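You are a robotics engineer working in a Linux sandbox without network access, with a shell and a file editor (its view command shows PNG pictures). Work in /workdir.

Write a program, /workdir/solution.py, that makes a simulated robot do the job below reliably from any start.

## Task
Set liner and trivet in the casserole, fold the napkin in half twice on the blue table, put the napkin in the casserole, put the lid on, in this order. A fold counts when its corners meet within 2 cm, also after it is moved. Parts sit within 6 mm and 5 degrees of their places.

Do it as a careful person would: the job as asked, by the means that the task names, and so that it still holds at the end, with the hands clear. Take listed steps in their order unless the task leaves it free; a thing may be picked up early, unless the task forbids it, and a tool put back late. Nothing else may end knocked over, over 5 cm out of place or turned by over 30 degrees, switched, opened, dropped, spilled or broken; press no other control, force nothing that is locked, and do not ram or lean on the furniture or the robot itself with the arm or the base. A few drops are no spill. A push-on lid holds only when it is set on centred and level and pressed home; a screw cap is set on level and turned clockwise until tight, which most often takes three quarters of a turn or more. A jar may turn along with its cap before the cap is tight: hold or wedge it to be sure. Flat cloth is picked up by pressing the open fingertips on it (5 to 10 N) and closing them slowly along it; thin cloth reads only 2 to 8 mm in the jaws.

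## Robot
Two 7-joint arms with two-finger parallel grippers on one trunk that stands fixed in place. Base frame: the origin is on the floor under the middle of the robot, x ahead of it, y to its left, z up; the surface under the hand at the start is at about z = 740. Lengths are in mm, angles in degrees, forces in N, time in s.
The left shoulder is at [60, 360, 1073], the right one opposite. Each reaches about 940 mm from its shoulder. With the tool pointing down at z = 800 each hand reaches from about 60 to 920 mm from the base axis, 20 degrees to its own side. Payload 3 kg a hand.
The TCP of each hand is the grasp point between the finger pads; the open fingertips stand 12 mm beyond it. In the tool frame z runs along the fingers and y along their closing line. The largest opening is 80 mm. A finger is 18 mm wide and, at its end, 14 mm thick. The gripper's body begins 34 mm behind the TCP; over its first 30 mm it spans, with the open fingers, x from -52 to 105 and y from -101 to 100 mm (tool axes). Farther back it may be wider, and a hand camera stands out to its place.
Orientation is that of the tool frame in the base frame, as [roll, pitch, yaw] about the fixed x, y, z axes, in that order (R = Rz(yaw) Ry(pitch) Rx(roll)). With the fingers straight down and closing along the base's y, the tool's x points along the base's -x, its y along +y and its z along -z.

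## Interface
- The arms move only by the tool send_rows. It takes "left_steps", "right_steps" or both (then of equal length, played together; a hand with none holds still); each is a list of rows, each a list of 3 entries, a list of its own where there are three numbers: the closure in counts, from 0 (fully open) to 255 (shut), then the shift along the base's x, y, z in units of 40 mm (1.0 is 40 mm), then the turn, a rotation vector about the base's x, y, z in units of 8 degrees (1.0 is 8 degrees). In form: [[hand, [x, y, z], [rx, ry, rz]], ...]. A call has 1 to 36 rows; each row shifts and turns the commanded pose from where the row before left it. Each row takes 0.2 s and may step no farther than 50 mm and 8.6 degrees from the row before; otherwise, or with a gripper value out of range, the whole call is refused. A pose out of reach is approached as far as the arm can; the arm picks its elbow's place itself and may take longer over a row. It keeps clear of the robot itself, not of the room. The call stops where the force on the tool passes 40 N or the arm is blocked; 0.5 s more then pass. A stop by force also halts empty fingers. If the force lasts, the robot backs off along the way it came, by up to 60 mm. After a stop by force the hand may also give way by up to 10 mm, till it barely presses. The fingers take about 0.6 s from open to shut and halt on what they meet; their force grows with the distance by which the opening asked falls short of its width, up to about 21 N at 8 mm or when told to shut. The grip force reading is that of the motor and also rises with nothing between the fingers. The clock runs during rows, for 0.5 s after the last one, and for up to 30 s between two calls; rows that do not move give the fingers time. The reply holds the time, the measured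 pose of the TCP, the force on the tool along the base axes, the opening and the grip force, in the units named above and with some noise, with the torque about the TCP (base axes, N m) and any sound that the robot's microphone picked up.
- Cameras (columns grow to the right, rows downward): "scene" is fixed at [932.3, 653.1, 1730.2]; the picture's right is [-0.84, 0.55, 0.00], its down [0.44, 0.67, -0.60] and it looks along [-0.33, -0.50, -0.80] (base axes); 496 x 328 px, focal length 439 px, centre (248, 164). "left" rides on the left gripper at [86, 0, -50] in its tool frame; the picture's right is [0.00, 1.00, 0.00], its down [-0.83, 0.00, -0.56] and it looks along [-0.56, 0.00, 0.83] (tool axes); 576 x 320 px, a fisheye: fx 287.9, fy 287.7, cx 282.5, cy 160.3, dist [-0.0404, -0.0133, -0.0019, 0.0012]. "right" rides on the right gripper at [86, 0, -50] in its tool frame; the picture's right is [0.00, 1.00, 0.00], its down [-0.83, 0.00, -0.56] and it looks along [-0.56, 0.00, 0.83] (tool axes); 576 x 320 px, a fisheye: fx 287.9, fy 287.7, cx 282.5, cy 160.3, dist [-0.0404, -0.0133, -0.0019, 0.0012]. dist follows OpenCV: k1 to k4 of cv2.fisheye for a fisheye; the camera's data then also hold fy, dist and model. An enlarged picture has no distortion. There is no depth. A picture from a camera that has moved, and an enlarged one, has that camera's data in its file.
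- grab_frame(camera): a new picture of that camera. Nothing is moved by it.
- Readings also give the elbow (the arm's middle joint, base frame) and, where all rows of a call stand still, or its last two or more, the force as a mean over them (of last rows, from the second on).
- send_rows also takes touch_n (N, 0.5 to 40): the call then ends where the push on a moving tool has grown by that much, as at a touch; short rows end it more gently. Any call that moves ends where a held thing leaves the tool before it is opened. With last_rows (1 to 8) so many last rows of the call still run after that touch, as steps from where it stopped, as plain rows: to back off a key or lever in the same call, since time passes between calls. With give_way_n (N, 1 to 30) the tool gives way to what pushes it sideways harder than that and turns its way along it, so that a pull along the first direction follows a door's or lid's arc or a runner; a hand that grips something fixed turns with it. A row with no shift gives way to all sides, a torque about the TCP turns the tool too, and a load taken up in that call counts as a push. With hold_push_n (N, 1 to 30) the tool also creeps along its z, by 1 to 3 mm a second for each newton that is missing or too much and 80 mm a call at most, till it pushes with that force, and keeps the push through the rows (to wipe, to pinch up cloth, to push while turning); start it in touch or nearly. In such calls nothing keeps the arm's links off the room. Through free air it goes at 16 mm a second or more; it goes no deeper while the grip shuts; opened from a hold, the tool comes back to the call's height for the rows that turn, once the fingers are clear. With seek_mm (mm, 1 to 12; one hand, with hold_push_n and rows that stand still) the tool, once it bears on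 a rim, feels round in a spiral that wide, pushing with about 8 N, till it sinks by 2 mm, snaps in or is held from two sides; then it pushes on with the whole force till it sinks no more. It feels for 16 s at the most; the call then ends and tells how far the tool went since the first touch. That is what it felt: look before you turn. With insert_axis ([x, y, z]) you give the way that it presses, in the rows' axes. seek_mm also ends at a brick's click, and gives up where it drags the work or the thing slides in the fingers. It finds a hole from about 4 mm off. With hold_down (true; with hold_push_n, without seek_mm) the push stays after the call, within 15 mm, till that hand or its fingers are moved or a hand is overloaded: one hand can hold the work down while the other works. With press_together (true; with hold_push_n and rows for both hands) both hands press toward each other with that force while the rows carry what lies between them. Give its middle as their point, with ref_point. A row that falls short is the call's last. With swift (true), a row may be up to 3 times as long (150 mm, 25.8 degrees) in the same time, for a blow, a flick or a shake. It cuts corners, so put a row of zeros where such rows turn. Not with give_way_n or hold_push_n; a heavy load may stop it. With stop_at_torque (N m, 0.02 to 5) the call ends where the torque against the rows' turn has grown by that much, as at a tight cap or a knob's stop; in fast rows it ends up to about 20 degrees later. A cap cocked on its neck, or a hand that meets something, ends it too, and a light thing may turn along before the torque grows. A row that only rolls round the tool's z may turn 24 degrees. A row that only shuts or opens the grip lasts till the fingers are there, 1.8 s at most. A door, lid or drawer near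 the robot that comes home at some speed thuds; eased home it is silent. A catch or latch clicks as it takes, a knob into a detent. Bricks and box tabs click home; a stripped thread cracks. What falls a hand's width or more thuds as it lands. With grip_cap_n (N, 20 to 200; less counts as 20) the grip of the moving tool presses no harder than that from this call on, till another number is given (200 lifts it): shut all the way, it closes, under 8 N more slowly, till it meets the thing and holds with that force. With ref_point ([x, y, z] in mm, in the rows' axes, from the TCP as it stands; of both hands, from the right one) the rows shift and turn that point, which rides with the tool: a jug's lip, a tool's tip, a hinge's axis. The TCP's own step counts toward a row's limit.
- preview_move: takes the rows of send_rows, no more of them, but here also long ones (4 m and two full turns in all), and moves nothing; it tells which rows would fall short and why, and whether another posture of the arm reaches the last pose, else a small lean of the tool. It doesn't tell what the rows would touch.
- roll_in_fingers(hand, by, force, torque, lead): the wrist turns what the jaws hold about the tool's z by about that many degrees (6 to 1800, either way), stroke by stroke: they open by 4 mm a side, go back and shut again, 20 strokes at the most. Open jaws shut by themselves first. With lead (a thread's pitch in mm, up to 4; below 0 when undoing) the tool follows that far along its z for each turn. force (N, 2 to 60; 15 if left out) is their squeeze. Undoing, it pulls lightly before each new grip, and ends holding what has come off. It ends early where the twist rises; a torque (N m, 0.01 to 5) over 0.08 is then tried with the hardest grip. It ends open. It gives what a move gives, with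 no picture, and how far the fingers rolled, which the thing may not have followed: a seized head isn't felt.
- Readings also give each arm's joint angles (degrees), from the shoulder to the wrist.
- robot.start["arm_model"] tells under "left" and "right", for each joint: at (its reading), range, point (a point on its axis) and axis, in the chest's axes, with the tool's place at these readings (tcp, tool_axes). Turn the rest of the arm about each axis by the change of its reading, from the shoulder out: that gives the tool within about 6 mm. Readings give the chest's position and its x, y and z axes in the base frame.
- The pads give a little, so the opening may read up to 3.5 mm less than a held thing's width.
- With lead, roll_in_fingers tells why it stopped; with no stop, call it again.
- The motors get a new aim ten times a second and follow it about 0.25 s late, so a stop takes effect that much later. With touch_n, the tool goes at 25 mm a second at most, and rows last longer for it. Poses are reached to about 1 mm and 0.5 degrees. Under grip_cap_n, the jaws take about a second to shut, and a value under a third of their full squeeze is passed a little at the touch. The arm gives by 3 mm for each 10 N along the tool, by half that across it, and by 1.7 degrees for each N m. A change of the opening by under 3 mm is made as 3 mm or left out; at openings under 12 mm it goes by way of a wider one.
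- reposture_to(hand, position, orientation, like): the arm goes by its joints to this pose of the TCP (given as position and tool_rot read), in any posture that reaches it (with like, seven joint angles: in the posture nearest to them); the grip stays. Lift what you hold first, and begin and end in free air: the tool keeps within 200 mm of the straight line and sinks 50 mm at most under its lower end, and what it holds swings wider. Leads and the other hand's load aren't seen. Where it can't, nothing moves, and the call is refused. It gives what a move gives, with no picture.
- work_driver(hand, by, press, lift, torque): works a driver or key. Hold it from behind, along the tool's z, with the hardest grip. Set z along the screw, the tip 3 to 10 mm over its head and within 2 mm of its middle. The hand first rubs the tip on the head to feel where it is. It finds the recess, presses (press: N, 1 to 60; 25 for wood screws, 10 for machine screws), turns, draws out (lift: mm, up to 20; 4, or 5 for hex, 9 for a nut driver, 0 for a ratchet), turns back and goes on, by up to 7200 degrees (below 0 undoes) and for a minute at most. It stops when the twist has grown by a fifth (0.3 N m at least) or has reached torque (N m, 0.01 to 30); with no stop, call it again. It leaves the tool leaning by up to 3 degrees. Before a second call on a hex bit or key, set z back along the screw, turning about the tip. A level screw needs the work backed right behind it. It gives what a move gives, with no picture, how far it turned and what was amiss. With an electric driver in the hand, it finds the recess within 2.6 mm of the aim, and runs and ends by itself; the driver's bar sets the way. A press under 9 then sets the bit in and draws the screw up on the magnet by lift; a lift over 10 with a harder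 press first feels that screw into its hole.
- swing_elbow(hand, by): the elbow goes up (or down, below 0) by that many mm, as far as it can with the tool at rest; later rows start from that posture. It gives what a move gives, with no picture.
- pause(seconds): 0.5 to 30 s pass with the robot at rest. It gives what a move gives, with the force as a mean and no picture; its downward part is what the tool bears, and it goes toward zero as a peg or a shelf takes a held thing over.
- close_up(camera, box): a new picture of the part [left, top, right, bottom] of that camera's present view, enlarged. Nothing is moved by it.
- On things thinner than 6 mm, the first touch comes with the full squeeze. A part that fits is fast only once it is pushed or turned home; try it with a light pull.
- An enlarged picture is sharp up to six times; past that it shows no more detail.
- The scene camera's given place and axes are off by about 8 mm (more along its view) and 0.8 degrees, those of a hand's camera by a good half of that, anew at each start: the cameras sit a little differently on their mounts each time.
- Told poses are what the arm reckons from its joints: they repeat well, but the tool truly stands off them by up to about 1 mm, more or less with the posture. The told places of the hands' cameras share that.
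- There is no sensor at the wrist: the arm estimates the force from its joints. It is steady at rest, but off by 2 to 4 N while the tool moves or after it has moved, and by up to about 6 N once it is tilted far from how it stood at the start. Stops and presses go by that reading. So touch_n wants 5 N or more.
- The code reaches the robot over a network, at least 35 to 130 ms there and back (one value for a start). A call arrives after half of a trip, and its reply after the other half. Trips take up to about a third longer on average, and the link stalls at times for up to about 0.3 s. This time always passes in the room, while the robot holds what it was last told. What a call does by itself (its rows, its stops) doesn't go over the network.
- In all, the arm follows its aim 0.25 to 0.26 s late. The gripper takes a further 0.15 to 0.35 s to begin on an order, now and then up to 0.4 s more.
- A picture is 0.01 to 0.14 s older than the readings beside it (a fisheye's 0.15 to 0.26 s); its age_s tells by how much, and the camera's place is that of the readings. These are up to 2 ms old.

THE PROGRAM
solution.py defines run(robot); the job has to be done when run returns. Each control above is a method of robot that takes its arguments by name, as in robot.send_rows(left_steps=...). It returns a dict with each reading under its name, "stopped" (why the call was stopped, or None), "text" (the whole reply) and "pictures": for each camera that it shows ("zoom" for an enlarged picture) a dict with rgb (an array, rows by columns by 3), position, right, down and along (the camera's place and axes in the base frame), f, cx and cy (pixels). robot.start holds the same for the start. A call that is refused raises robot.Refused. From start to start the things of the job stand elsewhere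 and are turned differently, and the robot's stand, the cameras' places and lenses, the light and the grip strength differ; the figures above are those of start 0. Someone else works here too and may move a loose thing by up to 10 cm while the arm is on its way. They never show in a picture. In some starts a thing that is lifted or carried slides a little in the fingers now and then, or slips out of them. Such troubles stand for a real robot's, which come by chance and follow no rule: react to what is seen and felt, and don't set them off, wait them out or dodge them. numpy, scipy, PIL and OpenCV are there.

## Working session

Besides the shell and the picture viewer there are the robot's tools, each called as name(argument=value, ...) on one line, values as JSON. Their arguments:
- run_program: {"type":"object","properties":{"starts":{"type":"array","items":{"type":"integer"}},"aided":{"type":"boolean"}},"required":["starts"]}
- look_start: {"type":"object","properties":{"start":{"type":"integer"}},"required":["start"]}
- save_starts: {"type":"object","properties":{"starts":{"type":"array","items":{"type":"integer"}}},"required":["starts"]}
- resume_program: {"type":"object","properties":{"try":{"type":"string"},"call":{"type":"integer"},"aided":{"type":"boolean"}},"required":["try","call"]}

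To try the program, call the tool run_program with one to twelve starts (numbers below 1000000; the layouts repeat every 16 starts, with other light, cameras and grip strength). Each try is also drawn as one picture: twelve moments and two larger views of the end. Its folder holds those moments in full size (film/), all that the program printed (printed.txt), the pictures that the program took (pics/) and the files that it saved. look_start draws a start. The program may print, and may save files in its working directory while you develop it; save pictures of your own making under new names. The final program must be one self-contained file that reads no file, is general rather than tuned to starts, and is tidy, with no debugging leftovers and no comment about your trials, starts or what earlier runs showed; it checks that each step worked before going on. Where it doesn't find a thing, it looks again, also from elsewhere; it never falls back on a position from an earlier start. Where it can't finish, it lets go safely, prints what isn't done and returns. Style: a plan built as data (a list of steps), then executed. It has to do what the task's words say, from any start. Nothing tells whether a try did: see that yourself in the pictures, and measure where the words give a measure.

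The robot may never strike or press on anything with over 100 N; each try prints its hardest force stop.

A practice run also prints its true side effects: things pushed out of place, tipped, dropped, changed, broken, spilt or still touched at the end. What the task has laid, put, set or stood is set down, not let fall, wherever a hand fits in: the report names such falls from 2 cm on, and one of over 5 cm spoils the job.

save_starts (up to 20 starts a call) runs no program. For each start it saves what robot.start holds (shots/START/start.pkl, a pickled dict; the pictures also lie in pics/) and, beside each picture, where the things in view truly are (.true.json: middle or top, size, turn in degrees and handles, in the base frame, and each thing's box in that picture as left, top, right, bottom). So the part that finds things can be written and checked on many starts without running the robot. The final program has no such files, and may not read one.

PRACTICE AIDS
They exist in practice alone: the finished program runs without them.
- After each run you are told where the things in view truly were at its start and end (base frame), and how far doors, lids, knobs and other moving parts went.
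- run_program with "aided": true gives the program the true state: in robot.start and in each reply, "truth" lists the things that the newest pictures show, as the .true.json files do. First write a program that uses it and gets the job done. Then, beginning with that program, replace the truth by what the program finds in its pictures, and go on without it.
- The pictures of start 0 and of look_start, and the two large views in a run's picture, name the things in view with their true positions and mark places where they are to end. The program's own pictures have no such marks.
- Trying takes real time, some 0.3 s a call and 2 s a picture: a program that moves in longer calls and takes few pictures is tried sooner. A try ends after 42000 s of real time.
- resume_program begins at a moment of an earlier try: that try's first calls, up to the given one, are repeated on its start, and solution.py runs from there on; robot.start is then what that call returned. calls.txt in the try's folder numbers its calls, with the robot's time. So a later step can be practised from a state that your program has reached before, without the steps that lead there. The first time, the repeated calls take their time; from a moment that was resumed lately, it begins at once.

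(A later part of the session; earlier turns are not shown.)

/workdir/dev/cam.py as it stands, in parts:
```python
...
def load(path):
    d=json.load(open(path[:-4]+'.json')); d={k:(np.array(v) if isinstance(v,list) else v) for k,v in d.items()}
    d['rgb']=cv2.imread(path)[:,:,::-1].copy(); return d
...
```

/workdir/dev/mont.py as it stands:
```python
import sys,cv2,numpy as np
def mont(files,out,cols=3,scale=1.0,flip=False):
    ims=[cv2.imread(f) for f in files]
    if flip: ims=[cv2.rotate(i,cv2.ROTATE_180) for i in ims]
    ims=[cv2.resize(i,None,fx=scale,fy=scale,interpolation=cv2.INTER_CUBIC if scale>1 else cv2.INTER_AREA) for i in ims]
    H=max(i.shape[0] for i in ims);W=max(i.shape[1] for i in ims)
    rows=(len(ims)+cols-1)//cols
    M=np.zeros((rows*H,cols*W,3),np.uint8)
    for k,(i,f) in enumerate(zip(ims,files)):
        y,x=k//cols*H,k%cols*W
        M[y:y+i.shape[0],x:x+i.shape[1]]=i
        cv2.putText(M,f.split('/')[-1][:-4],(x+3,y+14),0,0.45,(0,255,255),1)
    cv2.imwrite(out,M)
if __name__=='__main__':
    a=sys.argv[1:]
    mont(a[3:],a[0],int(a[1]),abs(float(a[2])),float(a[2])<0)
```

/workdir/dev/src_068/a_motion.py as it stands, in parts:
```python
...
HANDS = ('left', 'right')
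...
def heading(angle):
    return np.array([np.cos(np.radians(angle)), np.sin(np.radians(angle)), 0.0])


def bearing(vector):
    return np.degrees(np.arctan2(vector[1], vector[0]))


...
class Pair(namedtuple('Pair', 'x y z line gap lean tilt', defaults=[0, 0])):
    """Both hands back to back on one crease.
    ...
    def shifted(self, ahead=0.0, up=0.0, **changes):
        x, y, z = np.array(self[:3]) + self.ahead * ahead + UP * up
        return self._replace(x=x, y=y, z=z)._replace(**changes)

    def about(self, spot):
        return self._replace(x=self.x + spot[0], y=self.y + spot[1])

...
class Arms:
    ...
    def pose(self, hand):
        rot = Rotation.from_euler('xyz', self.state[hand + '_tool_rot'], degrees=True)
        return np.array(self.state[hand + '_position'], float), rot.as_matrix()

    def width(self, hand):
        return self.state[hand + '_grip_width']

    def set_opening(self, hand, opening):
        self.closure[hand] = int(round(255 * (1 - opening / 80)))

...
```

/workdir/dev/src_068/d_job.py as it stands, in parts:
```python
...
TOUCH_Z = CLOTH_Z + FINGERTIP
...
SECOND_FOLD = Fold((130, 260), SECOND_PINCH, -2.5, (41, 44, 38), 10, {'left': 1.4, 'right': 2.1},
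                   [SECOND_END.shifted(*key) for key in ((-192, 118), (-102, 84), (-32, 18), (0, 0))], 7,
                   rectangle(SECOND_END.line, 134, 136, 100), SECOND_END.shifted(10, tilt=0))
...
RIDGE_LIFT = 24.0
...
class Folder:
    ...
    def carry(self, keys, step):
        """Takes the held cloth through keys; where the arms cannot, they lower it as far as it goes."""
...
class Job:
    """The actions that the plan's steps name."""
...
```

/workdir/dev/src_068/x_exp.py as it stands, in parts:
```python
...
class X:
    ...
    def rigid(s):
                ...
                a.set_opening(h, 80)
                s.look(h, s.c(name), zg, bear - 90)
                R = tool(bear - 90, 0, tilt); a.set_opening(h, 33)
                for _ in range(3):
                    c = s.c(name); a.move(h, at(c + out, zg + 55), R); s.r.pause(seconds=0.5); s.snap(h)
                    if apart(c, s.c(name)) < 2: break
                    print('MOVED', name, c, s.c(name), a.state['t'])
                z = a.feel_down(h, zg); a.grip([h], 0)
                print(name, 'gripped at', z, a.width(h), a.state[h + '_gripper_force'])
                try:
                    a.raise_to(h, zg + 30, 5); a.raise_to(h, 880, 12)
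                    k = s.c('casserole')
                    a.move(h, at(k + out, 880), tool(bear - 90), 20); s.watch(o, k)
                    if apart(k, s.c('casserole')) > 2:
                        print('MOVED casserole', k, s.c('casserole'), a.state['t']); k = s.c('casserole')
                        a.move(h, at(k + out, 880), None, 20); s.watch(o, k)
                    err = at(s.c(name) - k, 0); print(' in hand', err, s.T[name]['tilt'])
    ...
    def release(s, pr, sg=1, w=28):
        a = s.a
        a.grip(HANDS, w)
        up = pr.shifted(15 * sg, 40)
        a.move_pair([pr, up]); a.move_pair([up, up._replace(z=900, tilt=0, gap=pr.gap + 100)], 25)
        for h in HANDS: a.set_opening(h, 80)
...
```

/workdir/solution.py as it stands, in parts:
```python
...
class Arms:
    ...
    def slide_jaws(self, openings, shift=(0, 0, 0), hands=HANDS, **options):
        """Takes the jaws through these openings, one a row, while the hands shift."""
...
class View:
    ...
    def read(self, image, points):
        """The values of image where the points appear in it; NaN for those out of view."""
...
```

View /tmp/m.png

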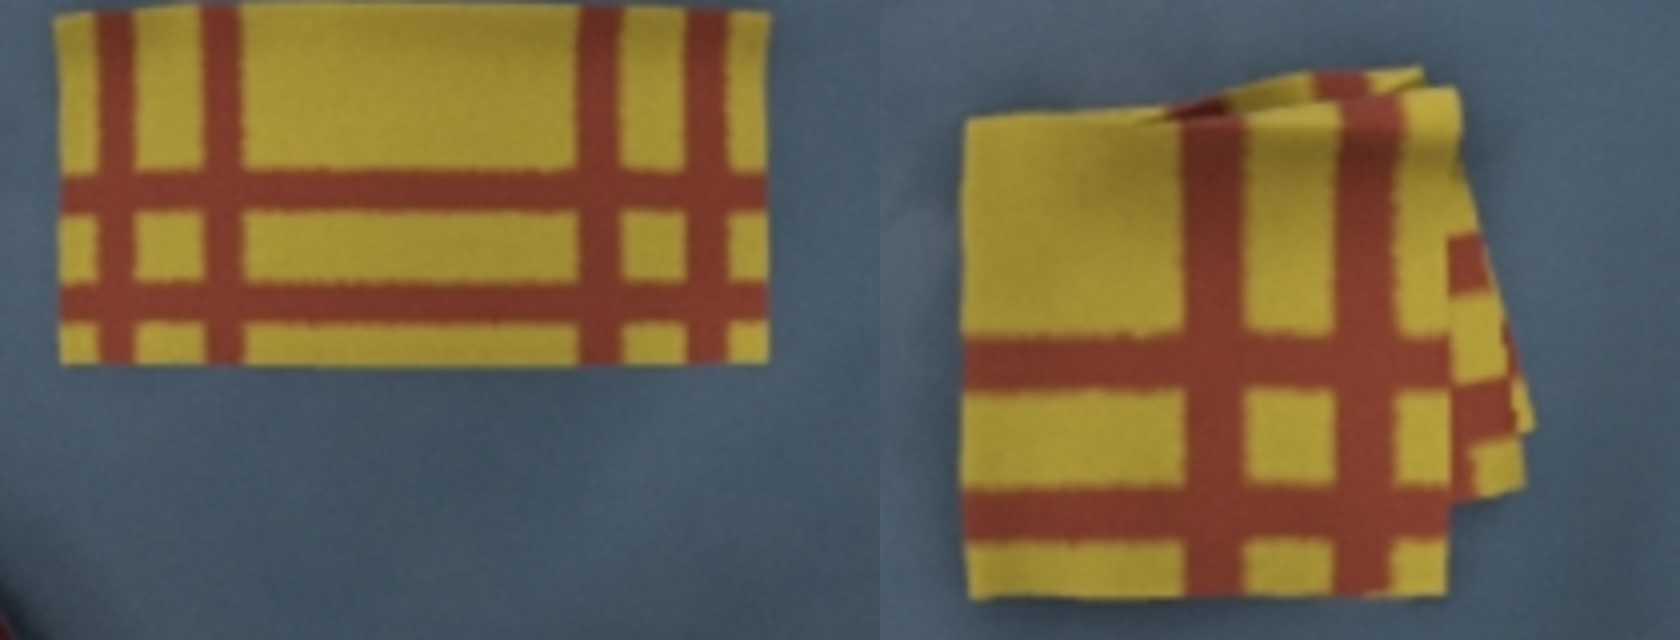

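```bash
cd /workdir/dev; cat src/y_lay.py src/y_re.py src/y_stress2.py; cat var.sh; cat src/r_pinch.py src/r_show.py; ls ../runs | sed 's/_start.*//' | uniq -c | awk '{printf "%s:%s ", $2,$1}'
```

```text
SECOND_FOLD = SECOND_FOLD._replace(openings=(40, 43, 46))
def hang(f, tag):
    f.arms.robot.grab_frame(camera='right')
    l, r = f.arms.pose('left')[0], f.arms.pose('right')[0]; m = (l + r) / 2; line = bearing(l - r)
    C = own() - m
    log(' hang', tag, 'z %.0f' % (m[2] - 752), 'v', (C @ heading(line + 90)).round().astype(int).tolist(), 'h', (own()[:, 2] - 740).astype(int).tolist(), 'u', (C @ heading(line)).round().astype(int).tolist())
def key(f): return int(abs(f.arms.robot.start['left_position'][0] * 10 + f.arms.robot.start['right_position'][1] * 10))
def split(keys, n):
    out = [keys[0]]
    for a, b in zip(keys, keys[1:]):
        out += [Pair(*(np.array(a) + np.subtract(b, a) * s)) for s in np.linspace(0, 1, n + 1)[1:]]
    return out
_carry_ = Folder.carry
TRACE = [False]
def carry_(f, keys, step):
    if not TRACE[0]: return _carry_(f, keys, step)
    if step < 8: keys = split(keys[:2], 4) + keys[2:]
    for a, b in zip(keys, keys[1:]):
        _carry_(f, [a, b], step); hang(f, '')
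Folder.carry = carry_
def fold2(job):
    TRACE[0] = True
    try: job.folder.fold(SECOND_FOLD)
    finally: TRACE[0] = False
WAYS = [[(-68, 124, 0), (23, 34, 15), (48, 24, 15)],
        [(-80, 134, 0), (-48, 114, 6), (-15, 84, 12), (23, 34, 15), (48, 24, 15)],
        [(-80, 134, 15), (23, 34, 15), (48, 24, 15)]]
N = [0]
def relay(job):
    f = job.folder
    if N[0] == 0: N[0] = 3 + key(f) % 3; N.append(N[0])
    k = N[0] % 3; N[0] += 1
    cloth = f.with_room(SECOND_FOLD.then, 300)
    if N[0] == N[1] + 1: N.append(cloth.centre)
    f.scoops = cycle(SCOOPS[:1] if not getattr(f, 'bad', 0) else SCOOPS[1:]); f.bad = 1
    pair = f.scoop(cloth); f.bad = 0
    log(' variant', k)
    middle = Pair(*N[2][:2], 752, 100, pair.gap, pair.lean)
    way = [middle.shifted(v, h, tilt=t) for v, h, t in WAYS[k]]
    hanging = pair.shifted(-70, tilt=0, z=910)
    f.carry([pair, pair.shifted(-10, 20), hanging._replace(z=TABLE_Z + 145), hanging, way[0]._replace(z=910)], 10)
    hang(f, 'top')
    f.carry([way[0]._replace(z=910), *way], 7)
    f.release(way[-1])
    f.eyes.places[NAPKIN] = at(middle, CLOTH_Z)
def stow_(job):
    TRACE[0] = False
    job.folder.scoops = cycle(SCOOPS); job.stow()
PLAN[6] = PLAN[6]._replace(action=fold2, arguments=())
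PLAN[7:] = [Step('relay', relay, (), 3)] * 6 + [PLAN[7]._replace(action=stow_)]
VARS = [(44, 10), (47, 10), (40, 15), (22, 10)]
STARTS = [0, 1, 2, 3, 4, 5, 6, 7, 10, 11, 13, 15]
N = [0]
_fold = Folder.fold
def fold_(f, fold):
    if fold.size[0] == 260:
        end = FIRST_END.shifted(up=7, tilt=22); fold = fold._replace(way=[end.shifted(-155, 120), end])
    else:
        k = int(abs(f.arms.robot.start['left_position'][0] * 10 + f.arms.robot.start['right_position'][1] * 10)) + N[0]; N[0] += 1
        w, push = VARS[k % len(VARS)]; log(' variant', w, push)
        fold = fold._replace(opening=w, push=push)
    _fold(f, fold)
Folder.fold = fold_
PLAN[6] = PLAN[6]._replace(tries=4)

END = FIRST_END.shifted(up=7, tilt=22)
STRESS = FIRST_FOLD._replace(way=[END.shifted(-162, 122), END])
PLAN[5] = PLAN[5]._replace(arguments=(STRESS,))
_init = Folder.__init__
def init(f, *a):
    _init(f, *a); f.aims[SECOND_FOLD.size] = 0
Folder.__init__ = init
_sq = Folder.square_up
def sq(f):
    log(' variant square'); _sq(f); f.aims[SECOND_FOLD.size] = SECOND_FOLD.aim
Folder.square_up = sq
#!/bin/bash
cd /workdir/dev/src; (cat a_motion.py; echo "CLOTH_Z = 742; TOUCH_Z = 754; V = dict($1)"; cat ${2:-r_pinch.py}) > /workdir/solution.py

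np.set_printoptions(precision=1, suppress=True)
def own(robot):
    robot.pause(seconds=0.5)
    for t in robot.grab_frame(camera='scene')['truth']:
        if t['name'] == 'napkin': return np.array(t['own_corners'])
    for t in robot.grab_frame(camera='right')['truth']:
        if t['name'] == 'napkin': return np.array(t['own_corners'])
def run(robot):
    v = dict(aim=0, along=0, opening=41, push=10, step=4, rows=1, turn=0); v.update(V)
    arms = Arms(robot)
    L, R = arms.pose('left')[0], arms.pose('right')[0]
    line = bearing(L - R)
    pair = Pair(*((L + R) / 2 + v['along'] * heading(line))[:2], TOUCH_Z, line, 100, 8).shifted(v['aim'])
    for h in HANDS: arms.set_opening(h, 41)
    C0 = own(robot)
    if v['aim'] or v['along']: arms.move_all(pair.shifted(up=6).poses(), 3)
    o = v['opening']
    if o != 41: arms.grip(HANDS, o)
    arms.slide_jaws([o] * 8, hold_push_n=v['push'])
    arms.slide_jaws([w for w in range(o - v['step'], 12, -v['step']) for _ in range(v['rows'])] + [0, 0, 0], hold_push_n=v['push'])
    arms.move_pair([pair, pair.shifted(up=24)], 4)
    e = heading(line + 90); d = (C0 - own(robot)) @ e * np.sign((C0 - C0.mean(0)) @ e)
    print(V, [arms.width(h) for h in HANDS], d.round().astype(int)[[0, 1, 3, 2]])

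np.set_printoptions(precision=1, suppress=True, linewidth=200)
def run(robot):
    arms = Arms(robot)
    def show(tag):
        s = arms.state
        r = robot.grab_frame(camera='right')
        print(tag, s['t'], *[s['right' + k] for k in ('_position', '_tool_rot', '_contact_force', '_joint angles', '_elbow')], [t.get('centre') for t in r['truth'] if t['name'] == 'steel liner'])
    show('start')
    for h in HANDS: arms.set_opening(h, 0)
    for w in (12, 12, 16, 20, 24, 28, 28):
        arms.slide_jaws([w]); show(w)
    arms.state = robot.pause(seconds=1); show('pause')
002:1 003:1 004:3 005:1 006:1 007:3 008:4 009:2 010:6 011:1 012:4 013:2 014:1 015:1 016:2 017:2 018:2 019:1 020:1 021:8 022:12 023:12 024:12 025:12 026:12 027:4 028:5 029:12 030:12 031:12 032:12 033:12 034:12 035:12 036:1 037:12 038:1 039:12 040:12 041:12 042:1 043:1 044:1 045:1 046:1 047:1 048:1 049:1 050:1 051:1 052:1 053:1 054:1 055:1 056:1 057:1 058:1 059:1 060:12 061:4 062:1 063:1 064:1 065:1 066:1 067:8 068:8 069:12 
```

```bash
cd /workdir/runs; python3 - <<'E'
import glob,json,re,numpy as np
from PIL import Image,ImageDraw
out=[]
for d in sorted(glob.glob('069_*')):
    fs=sorted(glob.glob(d+'/pics/*_right.json'))
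    c=[]
    for f in fs:
        j=json.load(open(f)); n=int(re.findall(r'(\d+)_right',f)[0])
        if glob.glob(d+'/pics/%03d_left.json'%(n-1)) and j['position'][2]<850: c.append(f)
    for f in c[1:]:
        im=np.array(Image.open(f[:-4]+'png').crop((170,160,410,300))).astype(float)
        im=Image.fromarray((255*(im/255)**0.5).astype('uint8')).resize((420,245),Image.BICUBIC); ImageDraw.Draw(im).text((3,3),d[-3:],fill='yellow'); out.append(im)
m=Image.new('RGB',(1680,245*((len(out)+3)//4)))
for k,im in enumerate(out): m.paste(im,(k%4*420,k//4*245))
m.save('/tmp/m.png')
E
```

```text
(no output)
```

View /tmp/m.png

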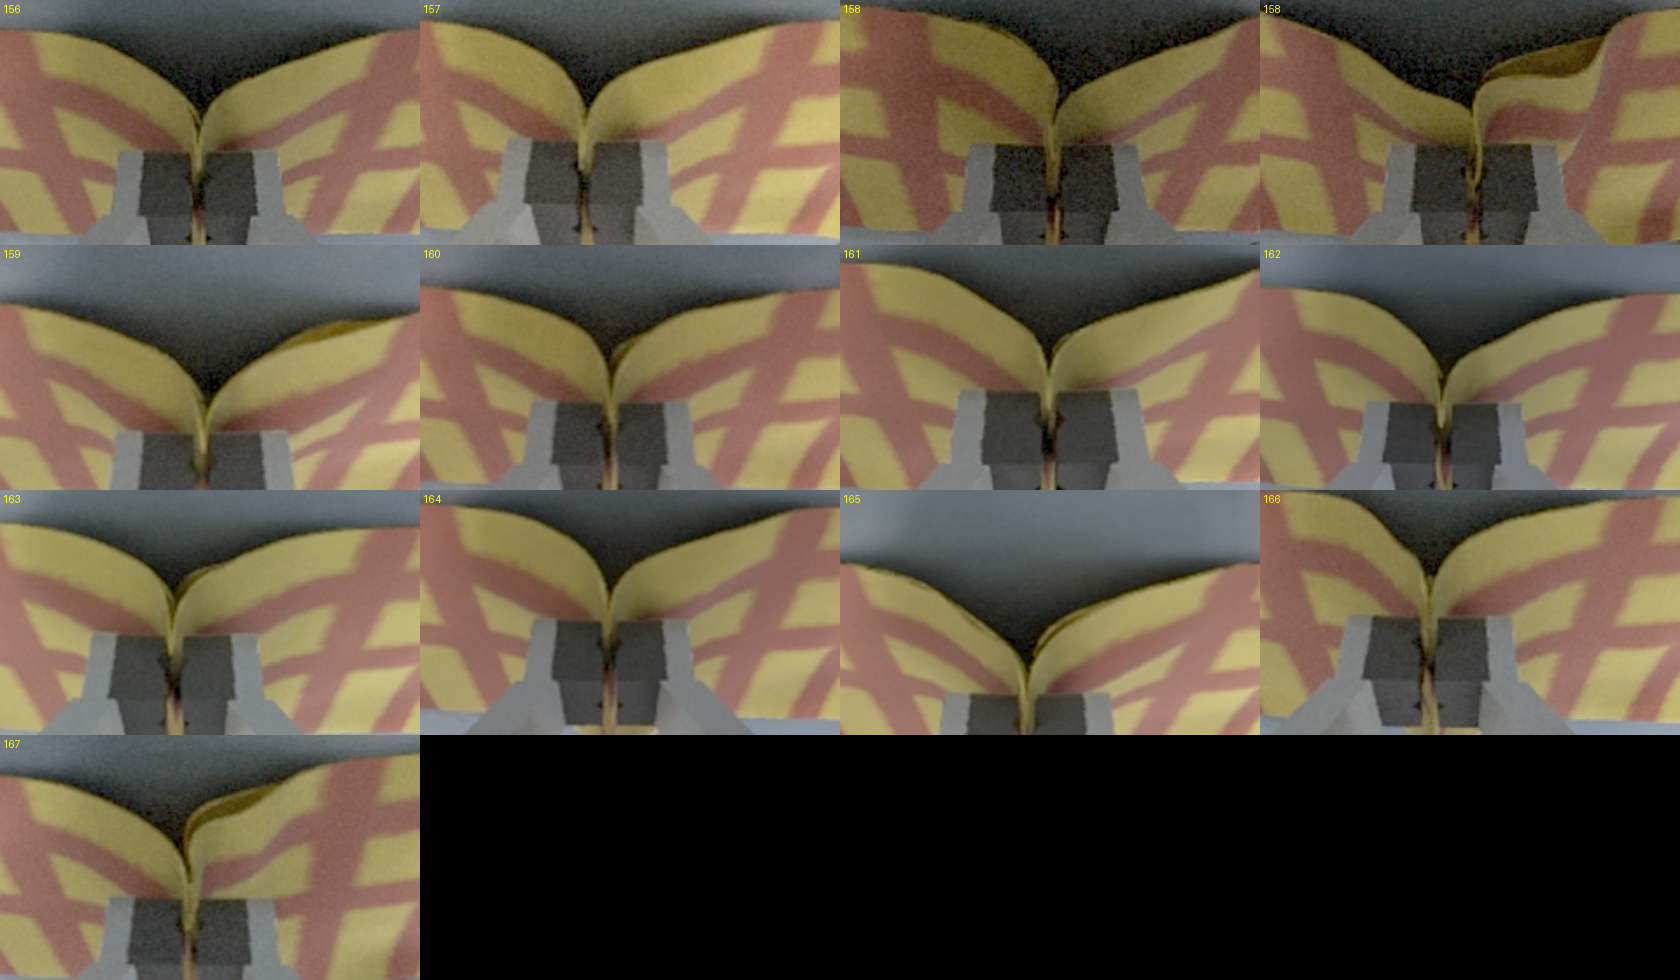

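```bash
cd /workdir/dev; grep -l regrasp ../runs/*/log.txt | sed 's/_start.*//' | uniq -c; r=$(grep -l regrasp ../runs/*/log.txt | sed 's/_start.*//; s/.*\///' | uniq | tail -1); python3 fs.py $r | cut -c1-260 | head -30; ls ../runs/${r}_start*/ | head -12; grep -rn -A22 "def regrasp" ../runs/${r}_start*/*.py 2>/dev/null | head -40
cat > src/r_trace.py <<'E'

def own_now(robot):
    for cam in ('right', 'scene', 'left'):
        for t in robot.grab_frame(camera=cam)['truth']:
            if t['name'] == 'napkin': return np.array(t['own_corners'])
def split(keys, n):
    out = [keys[0]]
    for a, b in zip(keys, keys[1:]):
        out += [Pair(*(np.array(a) + np.subtract(b, a) * s)) for s in np.linspace(0, 1, n + 1)[1:]]
    return out
def run(robot):
    job = Job(robot); arms, f = job.arms, job.folder
    for h in HANDS: arms.set_opening(h, 0)
    def hang():
        l, r = arms.pose('left')[0], arms.pose('right')[0]; m = (l + r) / 2; line = bearing(l - r)
        O = own_now(robot); C = O - m
        print('t %.1f z %.0f' % (arms.state['t'], m[2] - 752), 'v', (C @ heading(line + 90)).round().astype(int).tolist(), 'h', (O[:, 2] - 740).astype(int).tolist(), 'u', (C @ heading(line)).round().astype(int).tolist(), [arms.width(h) for h in HANDS], [arms.state[h + '_gripper_force'] for h in HANDS])
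    L, R = arms.pose('left')[0], arms.pose('right')[0]
    pair = Pair(*((L + R) / 2)[:2], TOUCH_Z, bearing(L - R), 100, 8)
    fold = SECOND_FOLD
    way = [key.about(V.get('spot', (520, 210))) for key in fold.way]
    held = pair.shifted(up=RIDGE_LIFT, gap=way[0].gap)
    keys = split([held, held._replace(z=TOUCH_Z + 132)], 4) + split([held._replace(z=TOUCH_Z + 132), *way], 2)[1:]
    hang()
    for a, b in zip(keys, keys[1:]):
        f.carry([a, b], 10); hang()
E
cat > full.sh <<'E'
#!/bin/bash
cd /workdir/dev/src; (cat a_motion.py b_vision.py c_eyes.py d_job.py; echo; echo "V = dict($1)"; cat $2) > /workdir/solution.py
E
chmod +x full.sh; ./full.sh '' r_trace.py
```

```text
     11 ../runs/033
0: e-59,-58 l1,1 
   V0 REright0 [119,114,13] w[2.6,1.9] d[9,9,21,18] [107,108,6] w[2.6,2.9] d[20,18,33,33] r[2.6,2.9] 126x129 S46[[2,8],[-13,44],[-12,13]] | sc[2.9,2.6] r[2.9,2.6] 120x128 S52[[-3,6],[-14,51],[-11,10]]
1: e-61,-58 l0,0 
   V1 REright1 [110,112,11] w[2.2,2.7] d[21,18,21,19] [86,92,12] w[2.2,3.1] d[49,43,50,52] r[2.2,3.1] 127x129 S25[[16,-5],[-3,11],[-1,1]] | sc[4,3.4] r[4,3.2] 125x126 S15[[13,-4],[2,7],[0,2]]
2: e-59,-58 l0,-1 
   V0 REright0 [116,112,10] w[2,2] d[10,16,21,20] [106,102,6] w[2,2.7] d[21,25,35,34] r[2,2.7] 121x132 S25[[2,4],[-11,22],[-11,14]] | sc[2.4,3.1] r[2,3.1] 120x130 S28[[2,4],[-12,25],[-9,10]]
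3: e-57,-57 l2,1 
   V0 REright0 [110,110,14] w[3,3.3] d[20,18,18,19] [97,98,6] w[3,3.3] d[33,34,33,35] r[3,3.3] 126x128 S11[[7,4],[-1,11],[-1,1]] | sc[2.6,4.8] r[2.6,4.4] 126x125 S11[[1,2],[-4,8],[-3,0]]
4: e-59,-57 l1,0 
   V1 REright1 [107,108,9] w[2.8,2.4] d[20,23,21,22] [92,88,11] w[2.8,3.2] d[42,45,52,48] r[2.8,3.2] 120x130 S22[[6,19],[-7,21],[-8,12]] r[2.4,2.4] !! 123x133 S23[[8,16],[-6,22],[-9,12]] | sc[4,2.8] r[4,2.8] 119x131 S53[[6,8],[-9,53],[-10,14]]
5:
6: e-59,-59 l1,-1 
   V1 REright1 [118,120,10] w[1.6,2] d[6,8,18,22] [96,96,6] w[1.6,3.1] d[37,37,52,52] r[1.6,3.1] 117x129 S28[[6,1],[-13,22],[-9,14]] | sc[3.5,2.7] r[3.1,2.7] 125x115 S43[[-8,8],[-32,28],[-9,10]]
7: e-60,-57 l0,0 
   V1 REright1 [116,116,14] w[2.3,2] d[11,10,20,20] [94,96,4] w[2.3,3.1] d[35,37,50,51] r[2.3,3.1] 118x135 S29[[5,2],[-14,24],[-10,15]] r[2,2.3] !! 122x133 S30[[8,2],[-12,24],[-9,15]] | sc[3.8,2.5] r[3.8,2.5] 126x125 S41[[-9,7],[-26,31],[-6,10]]
10: e-58,-56 l1,0 
   V1 REright1 [114,114,14] w[2.2,2.2] d[14,10,23,20] [98,95,8] w[2.2,3.2] d[37,31,52,45] r[2.2,3.2] 116x131 S29[[3,4],[-16,24],[-10,15]] | sc[3.5,3.5] r[3.5,3.2] 127x124 S36[[-14,5],[-25,25],[-8,12]]
11: e-60,-58 l1,-1 
   V0 REright0 [118,116,16] w[5.2,2] d[9,9,20,18] [108,106,6] w[4.8,2.8] d[20,20,33,33] r[2.4,2.8] 119x134 S25[[4,5],[-9,23],[-12,16]] | sc[2.4,3.2] r[2.4,3.2] 121x129 S49[[3,0],[-8,48],[-10,11]]
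13: e-63,-58 l1,0 
   V0 REright0 [107,111,10] w[2.6,2.4] d[21,20,23,21] [96,92,14] w[2.6,3.1] d[35,41,50,53] r[2.6,3.1] 120x133 S27[[10,4],[-10,22],[-9,15]] | sc[2.6,2.6] r[2.6,2.6] 122x130 S25[[3,2],[-12,21],[-9,12]]
15: e-62,-61 l1,1 
   V0 REright0 [117,118,14] w[2.2,2] d[11,9,21,20] [107,108,5] w[2.2,2.7] d[21,20,33,34] r[2.2,2.8] 120x134 S25[[6,3],[-8,23],[-11,16]] | sc[2.5,3.2] r[2.5,2.2] 118x130 S27[[3,4],[-9,25],[-8,12]]
../runs/033_start0/:
calls.txt
film.png
log.txt
printed.txt
solution.py

../runs/033_start1/:
calls.txt
film.png
log.txt
printed.txt
../runs/033_start0/solution.py:949:    def regrasp(self, hand, pair):
../runs/033_start0/solution.py-950-        """Takes a new, deeper grip on the ridge that the other hand holds up."""
../runs/033_start0/solution.py-951-        arms, (position, rot) = self.arms, pair.poses()[hand]
../runs/033_start0/solution.py-952-        arms.grip([hand], 56)
../runs/033_start0/solution.py-953-        arms.move(hand, position + UP * 4, rot, 5)
../runs/033_start0/solution.py-954-        arms.slide_jaws([*range(52, 12, -4), 0, 0, 0, 0], hands=[hand])
../runs/033_start0/solution.py-955-        arms.move(hand, position + UP * RIDGE_LIFT, rot, 4)
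../runs/033_start0/solution.py-956-
../runs/033_start0/solution.py-957-    def release(self, pair):
../runs/033_start0/solution.py-958-        """Opens the jaws and takes the hands up and away from the crease."""
../runs/033_start0/solution.py-959-        self.arms.grip(HANDS, 30)
../runs/033_start0/solution.py-960-        off = pair.shifted(15, 40)
../runs/033_start0/solution.py-961-        self.arms.move_pair([pair, off])
../runs/033_start0/solution.py-962-        self.arms.move_pair([off, off._replace(z=CLEAR_Z, tilt=0, gap=pair.gap + 100)], 25)
../runs/033_start0/solution.py-963-
../runs/033_start0/solution.py-964-    def fold(self, fold):
../runs/033_start0/solution.py-965-        cloth = self.with_room(fold.pinch)
../runs/033_start0/solution.py-966-        if not cloth.measures(*fold.size):
../runs/033_start0/solution.py-967-            raise Trouble('the napkin does not lie as it should for this fold')
../runs/033_start0/solution.py-968-        spot = self.free_spot(fold, cloth.centre)
../runs/033_start0/solution.py-969-        pair = fold.pinch.about(cloth.centre + 3 * heading(cloth.line))._replace(line=cloth.line)
../runs/033_start0/solution.py-970-        self.come_down(pair.shifted(up=6), fold.opening)
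../runs/033_start0/solution.py-971-        if not self.still_there(cloth, pair):
--
../runs/033_start0/solution.py:1187:def regrasp(f, hand, pair):
../runs/033_start0/solution.py-1188-    log(' regrasp', hand); f.extent(pair.line); _regrasp(f, hand, pair)
../runs/033_start0/solution.py-1189-Folder.regrasp = regrasp
../runs/033_start0/solution.py-1190-after(Folder, 'scoop', lambda r, f, *c: log(' scoop', f.widths()))
../runs/033_start0/solution.py-1191-_release = Folder.release
../runs/033_start0/solution.py-1192-def release(f, pair):
../runs/033_start0/solution.py-1193-    log(' release', f.widths()); _release(f, pair)
../runs/033_start0/solution.py-1194-Folder.release = release
../runs/033_start0/solution.py-1195-_carry = carry_out
../runs/033_start0/solution.py-1196-def carry_out(job, step):
../runs/033_start0/solution.py-1197-    log('==', step.title); return _carry(job, step)
../runs/033_start0/solution.py-1198-after(Job, 'clear_hands', lambda r, j: log('!! trouble'))
../runs/033_start0/solution.py-1199-_run = run
../runs/033_start0/solution.py-1200-def run(robot):
../runs/033_start0/solution.py-1201-    _run(Spy(robot)); log('end')
../runs/033_start0/solution.py-1202-RNG = []
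```

resume_program(try="069_start159", call=210, aided=true)

```text
start 159: the program ran to its end; ended at 363 s after 25 calls; force stops 1, the hardest at 102 N; side effects: roti cloth is still touched; picture: runs/070_start159/film.png
truly, at the start (base frame, mm): casserole middle [499.0, -134.0, 768.0], turned 11.0 degrees; steel liner middle [487.0, -423.0, 767.0], turned 179.0 degrees; steel trivet middle [630.0, 499.0, 750.0], turned 116.0 degrees; napkin middle [520.0, 188.0, 741.0], its own corners [[384.0, 308.0, 741.0], [405.0, 50.0, 743.0], [656.0, 67.0, 743.0], [642.0, 325.0, 742.0]], 100% lying open; blue table top [700.0, 50.0, 740.0], turned -90.0 degrees; casserole top [499.0, -134.0, 756.0], turned 11.0 degrees; casserole lid middle [850.0, 70.0, 763.0], turned 177.0 degrees
truly, at the end (base frame, mm): casserole middle [500.0, -134.0, 768.0], turned 11.0 degrees; steel liner middle [500.0, -134.0, 775.0], turned 179.0 degrees; steel trivet middle [501.0, -133.0, 762.0], turned 113.0 degrees; napkin middle [535.0, 219.0, 745.0], its own corners [[621.0, 199.0, 741.0], [620.0, 211.0, 741.0], [595.0, 156.0, 741.0], [604.0, 160.0, 743.0]], 28% lying open; blue table top [700.0, 50.0, 740.0], turned -90.0 degrees; casserole top [500.0, -134.0, 756.0], turned 11.0 degrees; casserole lid middle [850.0, 70.0, 763.0], turned 177.0 degrees
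t 345.1 z 26 v [-109, 116, 112, -108] h [2, 1, 2, 3] u [-63, -55, -62, -65] [3.5, 2.6] [9.7, 6.9]
t 346.3 z 53 v [-97, 96, 92, -96] h [1, 1, 2, 3] u [-61, -59, -66, -63] [3.5, 2.6] [9.6, 7.0]
t 347.5 z 80 v [-71, 70, 66, -71] h [1, 1, 2, 2] u [-63, -58, -65, -65] [3.5, 2.6] [9.9, 6.9]
t 348.7 z 107 v [-35, 40, 35, -34] h [1, 1, 1, 2] u [-66, -57, -67, -68] [3.5, 2.6] [10.2, 6.7]
t 349.9 z 134 v [2, 8, 15, -23] h [14, 6, 20, 23] u [-62, -49, -66, -67] [3.5, 2.6] [10.1, 6.9]
t 352.3 z 134 v [-2, 4, 11, -24] h [13, 6, 19, 23] u [-61, -48, -64, -67] [3.4, 2.5] [10.3, 6.3]
t 354.8 z 132 v [16, 24, 5, -31] h [1, 1, 18, 23] u [-36, -28, -65, -67] [3.4, 2.3] [10.3, 5.7]
t 356.4 z 115 v [-29, -22, -5, -48] h [1, 1, 1, 9] u [-33, -27, -62, -64] [3.4, 2.2] [10.1, 5.6]
t 358.0 z 98 v [-71, -66, -40, -63] h [1, 1, 1, 1] u [-33, -28, -63, -63] [3.4, 2.2] [9.7, 5.2]
t 359.6 z 65 v [-115, -108, -66, -86] h [1, 1, 1, 1] u [-33, -24, -69, -68] [3.4, 2.2] [9.8, 5.5]
t 361.2 z 32 v [-136, -133, -94, -109] h [1, 1, 1, 2] u [-33, -21, -70, -68] [3.4, 2.2] [9.9, 5.8]
t 362.2 z 23 v [-140, -140, -103, -115] h [1, 1, 1, 3] u [-30, -20, -68, -67] [3.4, 2.2] [10.2, 5.6]
t 363.2 z 14 v [-142, -143, -109, -119] h [1, 1, 1, 3] u [-28, -16, -66, -63] [3.4, 2.3] [10.0, 5.4]
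```

```bash
cd /workdir/dev; grep -l grip_cap ../runs/*/solution.py | head -3; python3 - <<'E'
s=open('src/r_trace.py').read()
s=s[:s.index("    fold = SECOND_FOLD")]+'''    fold = SECOND_FOLD
    way = [key.about(V.get('spot', (520, 210)))._replace(gap=V.get('gap', 98)) for key in fold.way]
    held = pair.shifted(up=RIDGE_LIFT, gap=way[0].gap)
    top = held._replace(z=TOUCH_Z + 132)
    hang()
    if 'cap' in V:
        arms.slide_jaws([0] * 6, grip_cap_n=V['cap']); hang()
    f.carry([held, top], 10); hang()
    for k in range(V.get('wait', 0)):
        arms.state = robot.pause(seconds=4); hang()
    f.carry([top, way[0]], 10); hang()
    f.carry(way, 7); hang()
'''
open('src/r_trace.py','w').write(s)
E
./full.sh 'wait=4' r_trace.py
```

```text
(no output)
```

resume_program(try="069_start159", call=210, aided=true)

```text
start 159: the program ran to its end; ended at 378 s after 15 calls; force stops 0; side effects: roti cloth is still touched; picture: runs/071_start159/film.png
truly, at the start (base frame, mm): casserole middle [499.0, -134.0, 768.0], turned 11.0 degrees; steel liner middle [487.0, -423.0, 767.0], turned 179.0 degrees; steel trivet middle [630.0, 499.0, 750.0], turned 116.0 degrees; napkin middle [520.0, 188.0, 741.0], its own corners [[384.0, 308.0, 741.0], [405.0, 50.0, 743.0], [656.0, 67.0, 743.0], [642.0, 325.0, 742.0]], 100% lying open; blue table top [700.0, 50.0, 740.0], turned -90.0 degrees; casserole top [499.0, -134.0, 756.0], turned 11.0 degrees; casserole lid middle [850.0, 70.0, 763.0], turned 177.0 degrees
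truly, at the end (base frame, mm): casserole middle [500.0, -134.0, 768.0], turned 11.0 degrees; steel liner middle [500.0, -134.0, 775.0], turned 179.0 degrees; steel trivet middle [501.0, -133.0, 762.0], turned 113.0 degrees; napkin middle [535.0, 219.0, 745.0], its own corners [[620.0, 197.0, 743.0], [619.0, 210.0, 741.0], [594.0, 155.0, 741.0], [604.0, 161.0, 743.0]], 28% lying open; blue table top [700.0, 50.0, 740.0], turned -90.0 degrees; casserole top [500.0, -134.0, 756.0], turned 11.0 degrees; casserole lid middle [850.0, 70.0, 763.0], turned 177.0 degrees
t 345.1 z 26 v [-109, 116, 112, -108] h [2, 1, 2, 3] u [-63, -55, -62, -66] [3.5, 2.6] [10.1, 7.1]
t 347.9 z 134 v [2, 6, 14, -25] h [14, 7, 20, 23] u [-63, -50, -66, -66] [3.5, 2.6] [10.1, 6.8]
t 352.5 z 134 v [0, 7, 14, -25] h [14, 7, 21, 24] u [-63, -50, -67, -68] [3.5, 2.6] [10.3, 6.7]
t 357.1 z 134 v [0, 7, 14, -25] h [14, 7, 21, 24] u [-63, -50, -67, -68] [3.5, 2.6] [10.6, 6.8]
t 361.7 z 134 v [-1, 7, 14, -25] h [14, 7, 21, 24] u [-63, -50, -67, -68] [3.5, 2.6] [9.9, 7.1]
t 366.3 z 134 v [0, 7, 14, -25] h [14, 7, 21, 24] u [-63, -50, -67, -68] [3.5, 2.6] [9.6, 7.2]
t 370.6 z 133 v [17, 23, 1, -26] h [1, 1, 16, 20] u [-33, -26, -62, -63] [3.4, 2.3] [9.9, 5.6]
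t 378.0 z 14 v [-141, -142, -108, -119] h [3, 1, 1, 3] u [-30, -17, -67, -63] [3.4, 2.3] [9.5, 6.1]
```

```bash
cd /workdir/dev; ./full.sh 'cap=20' r_trace.py
```

```text
(no output)
```

resume_program(try="069_start159", call=210, aided=true)

```text
start 159: the program ran to its end; ended at 361 s after 9 calls; force stops 0; side effects: roti cloth is still touched; picture: runs/072_start159/film.png
truly, at the start (base frame, mm): casserole middle [499.0, -134.0, 768.0], turned 11.0 degrees; steel liner middle [487.0, -423.0, 767.0], turned 179.0 degrees; steel trivet middle [630.0, 499.0, 750.0], turned 116.0 degrees; napkin middle [520.0, 188.0, 741.0], its own corners [[384.0, 308.0, 741.0], [405.0, 50.0, 743.0], [656.0, 67.0, 743.0], [642.0, 325.0, 742.0]], 100% lying open; blue table top [700.0, 50.0, 740.0], turned -90.0 degrees; casserole top [499.0, -134.0, 756.0], turned 11.0 degrees; casserole lid middle [850.0, 70.0, 763.0], turned 177.0 degrees
truly, at the end (base frame, mm): casserole middle [500.0, -134.0, 768.0], turned 11.0 degrees; steel liner middle [500.0, -134.0, 775.0], turned 179.0 degrees; steel trivet middle [501.0, -133.0, 762.0], turned 113.0 degrees; napkin middle [534.0, 220.0, 745.0], its own corners [[620.0, 200.0, 741.0], [619.0, 212.0, 741.0], [597.0, 161.0, 741.0], [604.0, 160.0, 744.0]], 28% lying open; blue table top [700.0, 50.0, 740.0], turned -90.0 degrees; casserole top [500.0, -134.0, 756.0], turned 11.0 degrees; casserole lid middle [850.0, 70.0, 763.0], turned 177.0 degrees
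t 345.1 z 26 v [-109, 116, 112, -108] h [2, 1, 2, 3] u [-63, -55, -62, -66] [3.5, 2.6] [10.1, 7.1]
t 346.9 z 26 v [-109, 115, 111, -108] h [2, 1, 2, 3] u [-63, -54, -63, -66] [2.7, 2.2] [21.5, 21.0]
t 349.7 z 134 v [-4, 10, 17, -22] h [14, 6, 21, 24] u [-63, -48, -65, -67] [2.7, 2.2] [21.2, 21.4]
t 353.9 z 132 v [16, 26, 7, -29] h [1, 1, 17, 22] u [-29, -20, -63, -65] [2.7, 2.0] [21.6, 19.8]
t 361.3 z 14 v [-141, -142, -111, -118] h [1, 1, 1, 4] u [-28, -16, -62, -64] [2.7, 2.0] [21.2, 19.9]
```

```bash
cd /workdir/dev; python3 - <<'E'
s=open('src/r_trace.py').read()
s=s.replace("    f.carry([top, way[0]], 10); hang()\n","""    keys = split([top, way[0]], V.get('n', 1))
    for a, b in zip(keys, keys[1:]): f.carry([a, b], 10); hang()
""")
open('src/r_trace.py','w').write(s)
E
./full.sh 'gap=90' r_trace.py; cd ../runs/070_start159; ls pics | grep png | tr '\n' ' '; python3 ../../dev/mont.py /tmp/m.png 3 1 $(ls pics/*.png | tail -13 | sed -n '3,8p')
```

```text
247_right.png 248_right.png 250_right.png 252_right.png 254_right.png 256_right.png 258_right.png 260_right.png 262_right.png 264_right.png 267_right.png 269_right.png 271_right.png 273_right.png 
```

resume_program(try="069_start159", call=210, aided=true)

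```text
start 159: the program ran to its end; ended at 359 s after 7 calls; force stops 0; side effects: roti cloth is still touched; picture: runs/073_start159/film.png
truly, at the start (base frame, mm): casserole middle [499.0, -134.0, 768.0], turned 11.0 degrees; steel liner middle [487.0, -423.0, 767.0], turned 179.0 degrees; steel trivet middle [630.0, 499.0, 750.0], turned 116.0 degrees; napkin middle [520.0, 188.0, 741.0], its own corners [[384.0, 308.0, 741.0], [405.0, 50.0, 743.0], [656.0, 67.0, 743.0], [642.0, 325.0, 742.0]], 100% lying open; blue table top [700.0, 50.0, 740.0], turned -90.0 degrees; casserole top [499.0, -134.0, 756.0], turned 11.0 degrees; casserole lid middle [850.0, 70.0, 763.0], turned 177.0 degrees
truly, at the end (base frame, mm): casserole middle [500.0, -134.0, 768.0], turned 11.0 degrees; steel liner middle [500.0, -134.0, 775.0], turned 179.0 degrees; steel trivet middle [501.0, -133.0, 762.0], turned 113.0 degrees; napkin middle [535.0, 218.0, 746.0], its own corners [[621.0, 198.0, 742.0], [618.0, 205.0, 741.0], [597.0, 160.0, 741.0], [603.0, 160.0, 744.0]], 27% lying open; blue table top [700.0, 50.0, 740.0], turned -90.0 degrees; casserole top [500.0, -134.0, 756.0], turned 11.0 degrees; casserole lid middle [850.0, 70.0, 763.0], turned 177.0 degrees
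t 345.1 z 26 v [-109, 116, 112, -108] h [2, 1, 2, 3] u [-63, -55, -62, -66] [3.5, 2.6] [10.1, 7.1]
t 347.9 z 134 v [-19, 13, 15, -31] h [16, 7, 20, 25] u [-61, -49, -65, -64] [3.5, 2.6] [10.1, 6.8]
t 351.9 z 132 v [26, 33, 9, -32] h [1, 1, 18, 23] u [-36, -26, -63, -65] [3.4, 2.3] [10.7, 6.1]
t 359.3 z 15 v [-142, -140, -112, -118] h [2, 1, 1, 4] u [-29, -21, -62, -63] [3.4, 2.3] [9.6, 5.4]
```

View /tmp/m.png

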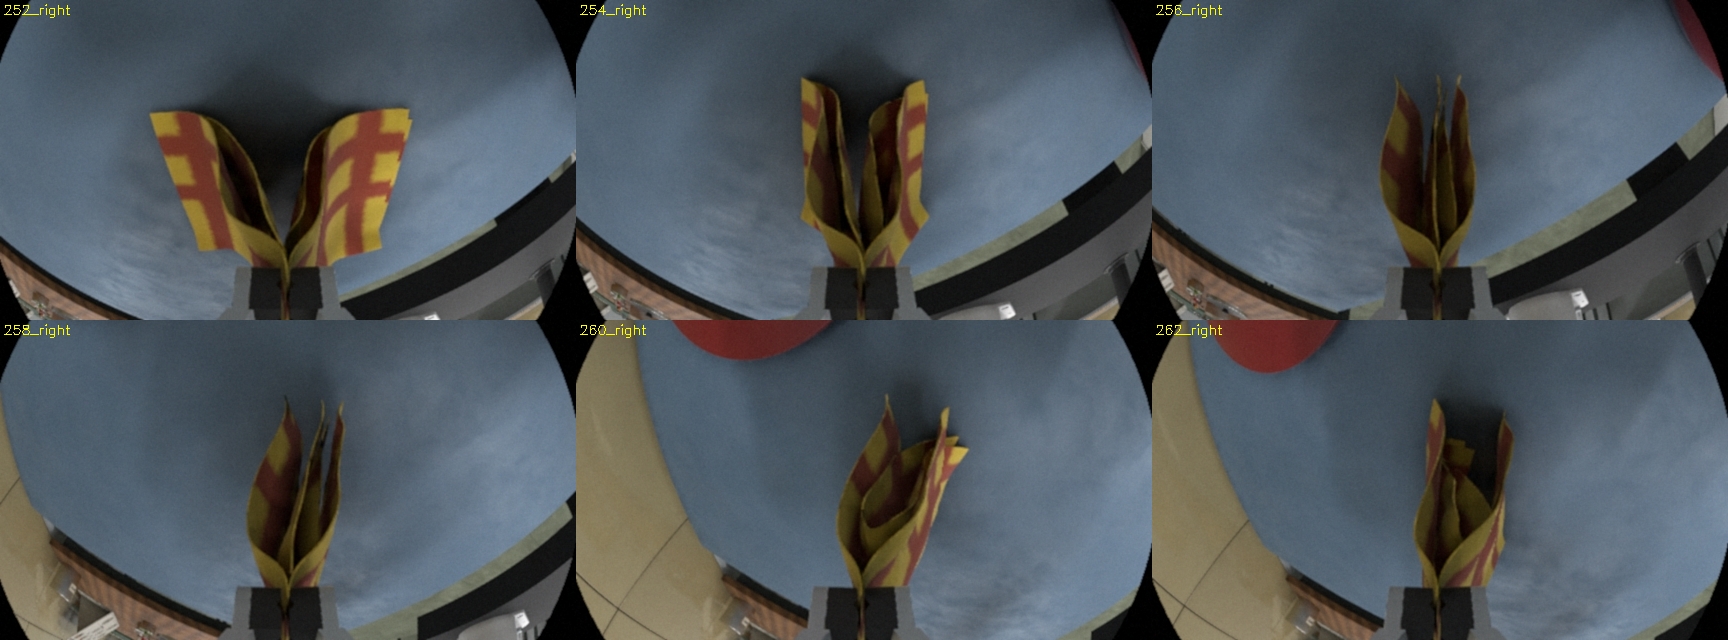

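```bash
cd /workdir/dev; python3 - <<'E'
s=open('src/r_trace.py').read()
s=s.replace("    held = pair.shifted(up=RIDGE_LIFT, gap=way[0].gap)\n","    way = [k._replace(tilt=t) for k, t in zip(way, V.get('tilts', [22] * 4))]\n    held = pair.shifted(up=RIDGE_LIFT, gap=way[0].gap)\n")
s=s.replace("    f.carry(way, 7); hang()\n","    for a, b in zip(way, way[1:]): f.carry([a, b], 7); hang()\n    f.release(way[-1]); hang()\n")
open('src/r_trace.py','w').write(s)
E
./full.sh 'tilts=(0,10,22,22)' r_trace.py
```

```text
(no output)
```

resume_program(try="069_start159", call=210, aided=true)

```text
start 159: the program ran to its end; ended at 366 s after 15 calls; force stops 0; side effects: none; picture: runs/074_start159/film.png
truly, at the start (base frame, mm): casserole middle [499.0, -134.0, 768.0], turned 11.0 degrees; steel liner middle [487.0, -423.0, 767.0], turned 179.0 degrees; steel trivet middle [630.0, 499.0, 750.0], turned 116.0 degrees; napkin middle [520.0, 188.0, 741.0], its own corners [[384.0, 308.0, 741.0], [405.0, 50.0, 743.0], [656.0, 67.0, 743.0], [642.0, 325.0, 742.0]], 100% lying open; blue table top [700.0, 50.0, 740.0], turned -90.0 degrees; casserole top [499.0, -134.0, 756.0], turned 11.0 degrees; casserole lid middle [850.0, 70.0, 763.0], turned 177.0 degrees
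truly, at the end (base frame, mm): casserole middle [500.0, -134.0, 768.0], turned 11.0 degrees; steel liner middle [500.0, -134.0, 775.0], turned 179.0 degrees; steel trivet middle [501.0, -133.0, 762.0], turned 113.0 degrees; napkin middle [534.0, 214.0, 743.0], its own corners [[613.0, 172.0, 744.0], [614.0, 186.0, 742.0], [596.0, 159.0, 741.0], [604.0, 160.0, 745.0]], 28% lying open; blue table top [700.0, 50.0, 740.0], turned -90.0 degrees; casserole lid middle [850.0, 70.0, 763.0], turned 177.0 degrees
t 345.1 z 26 v [-109, 116, 112, -108] h [2, 1, 2, 3] u [-63, -55, -62, -66] [3.5, 2.6] [10.1, 7.1]
t 347.9 z 134 v [2, 6, 14, -25] h [14, 7, 20, 23] u [-63, -50, -66, -66] [3.5, 2.6] [10.1, 6.8]
t 352.1 z 133 v [-1, 16, 19, -15] h [13, 6, 19, 20] u [-63, -49, -66, -68] [3.4, 2.5] [10.6, 7.0]
t 355.5 z 98 v [-53, -56, -32, -50] h [1, 1, 1, 1] u [-58, -45, -64, -66] [3.4, 2.2] [9.5, 5.3]
t 358.9 z 32 v [-120, -122, -99, -112] h [3, 1, 1, 4] u [-56, -42, -66, -65] [3.4, 2.2] [10.0, 5.2]
t 360.7 z 14 v [-131, -134, -112, -120] h [4, 2, 1, 4] u [-53, -39, -63, -64] [3.4, 2.2] [10.0, 5.3]
t 366.2 z 149 v [-145, -148, -126, -134] h [4, 2, 1, 5] u [-53, -39, -63, -63] [30.4, 30.2] [0.1, 0.0]
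```

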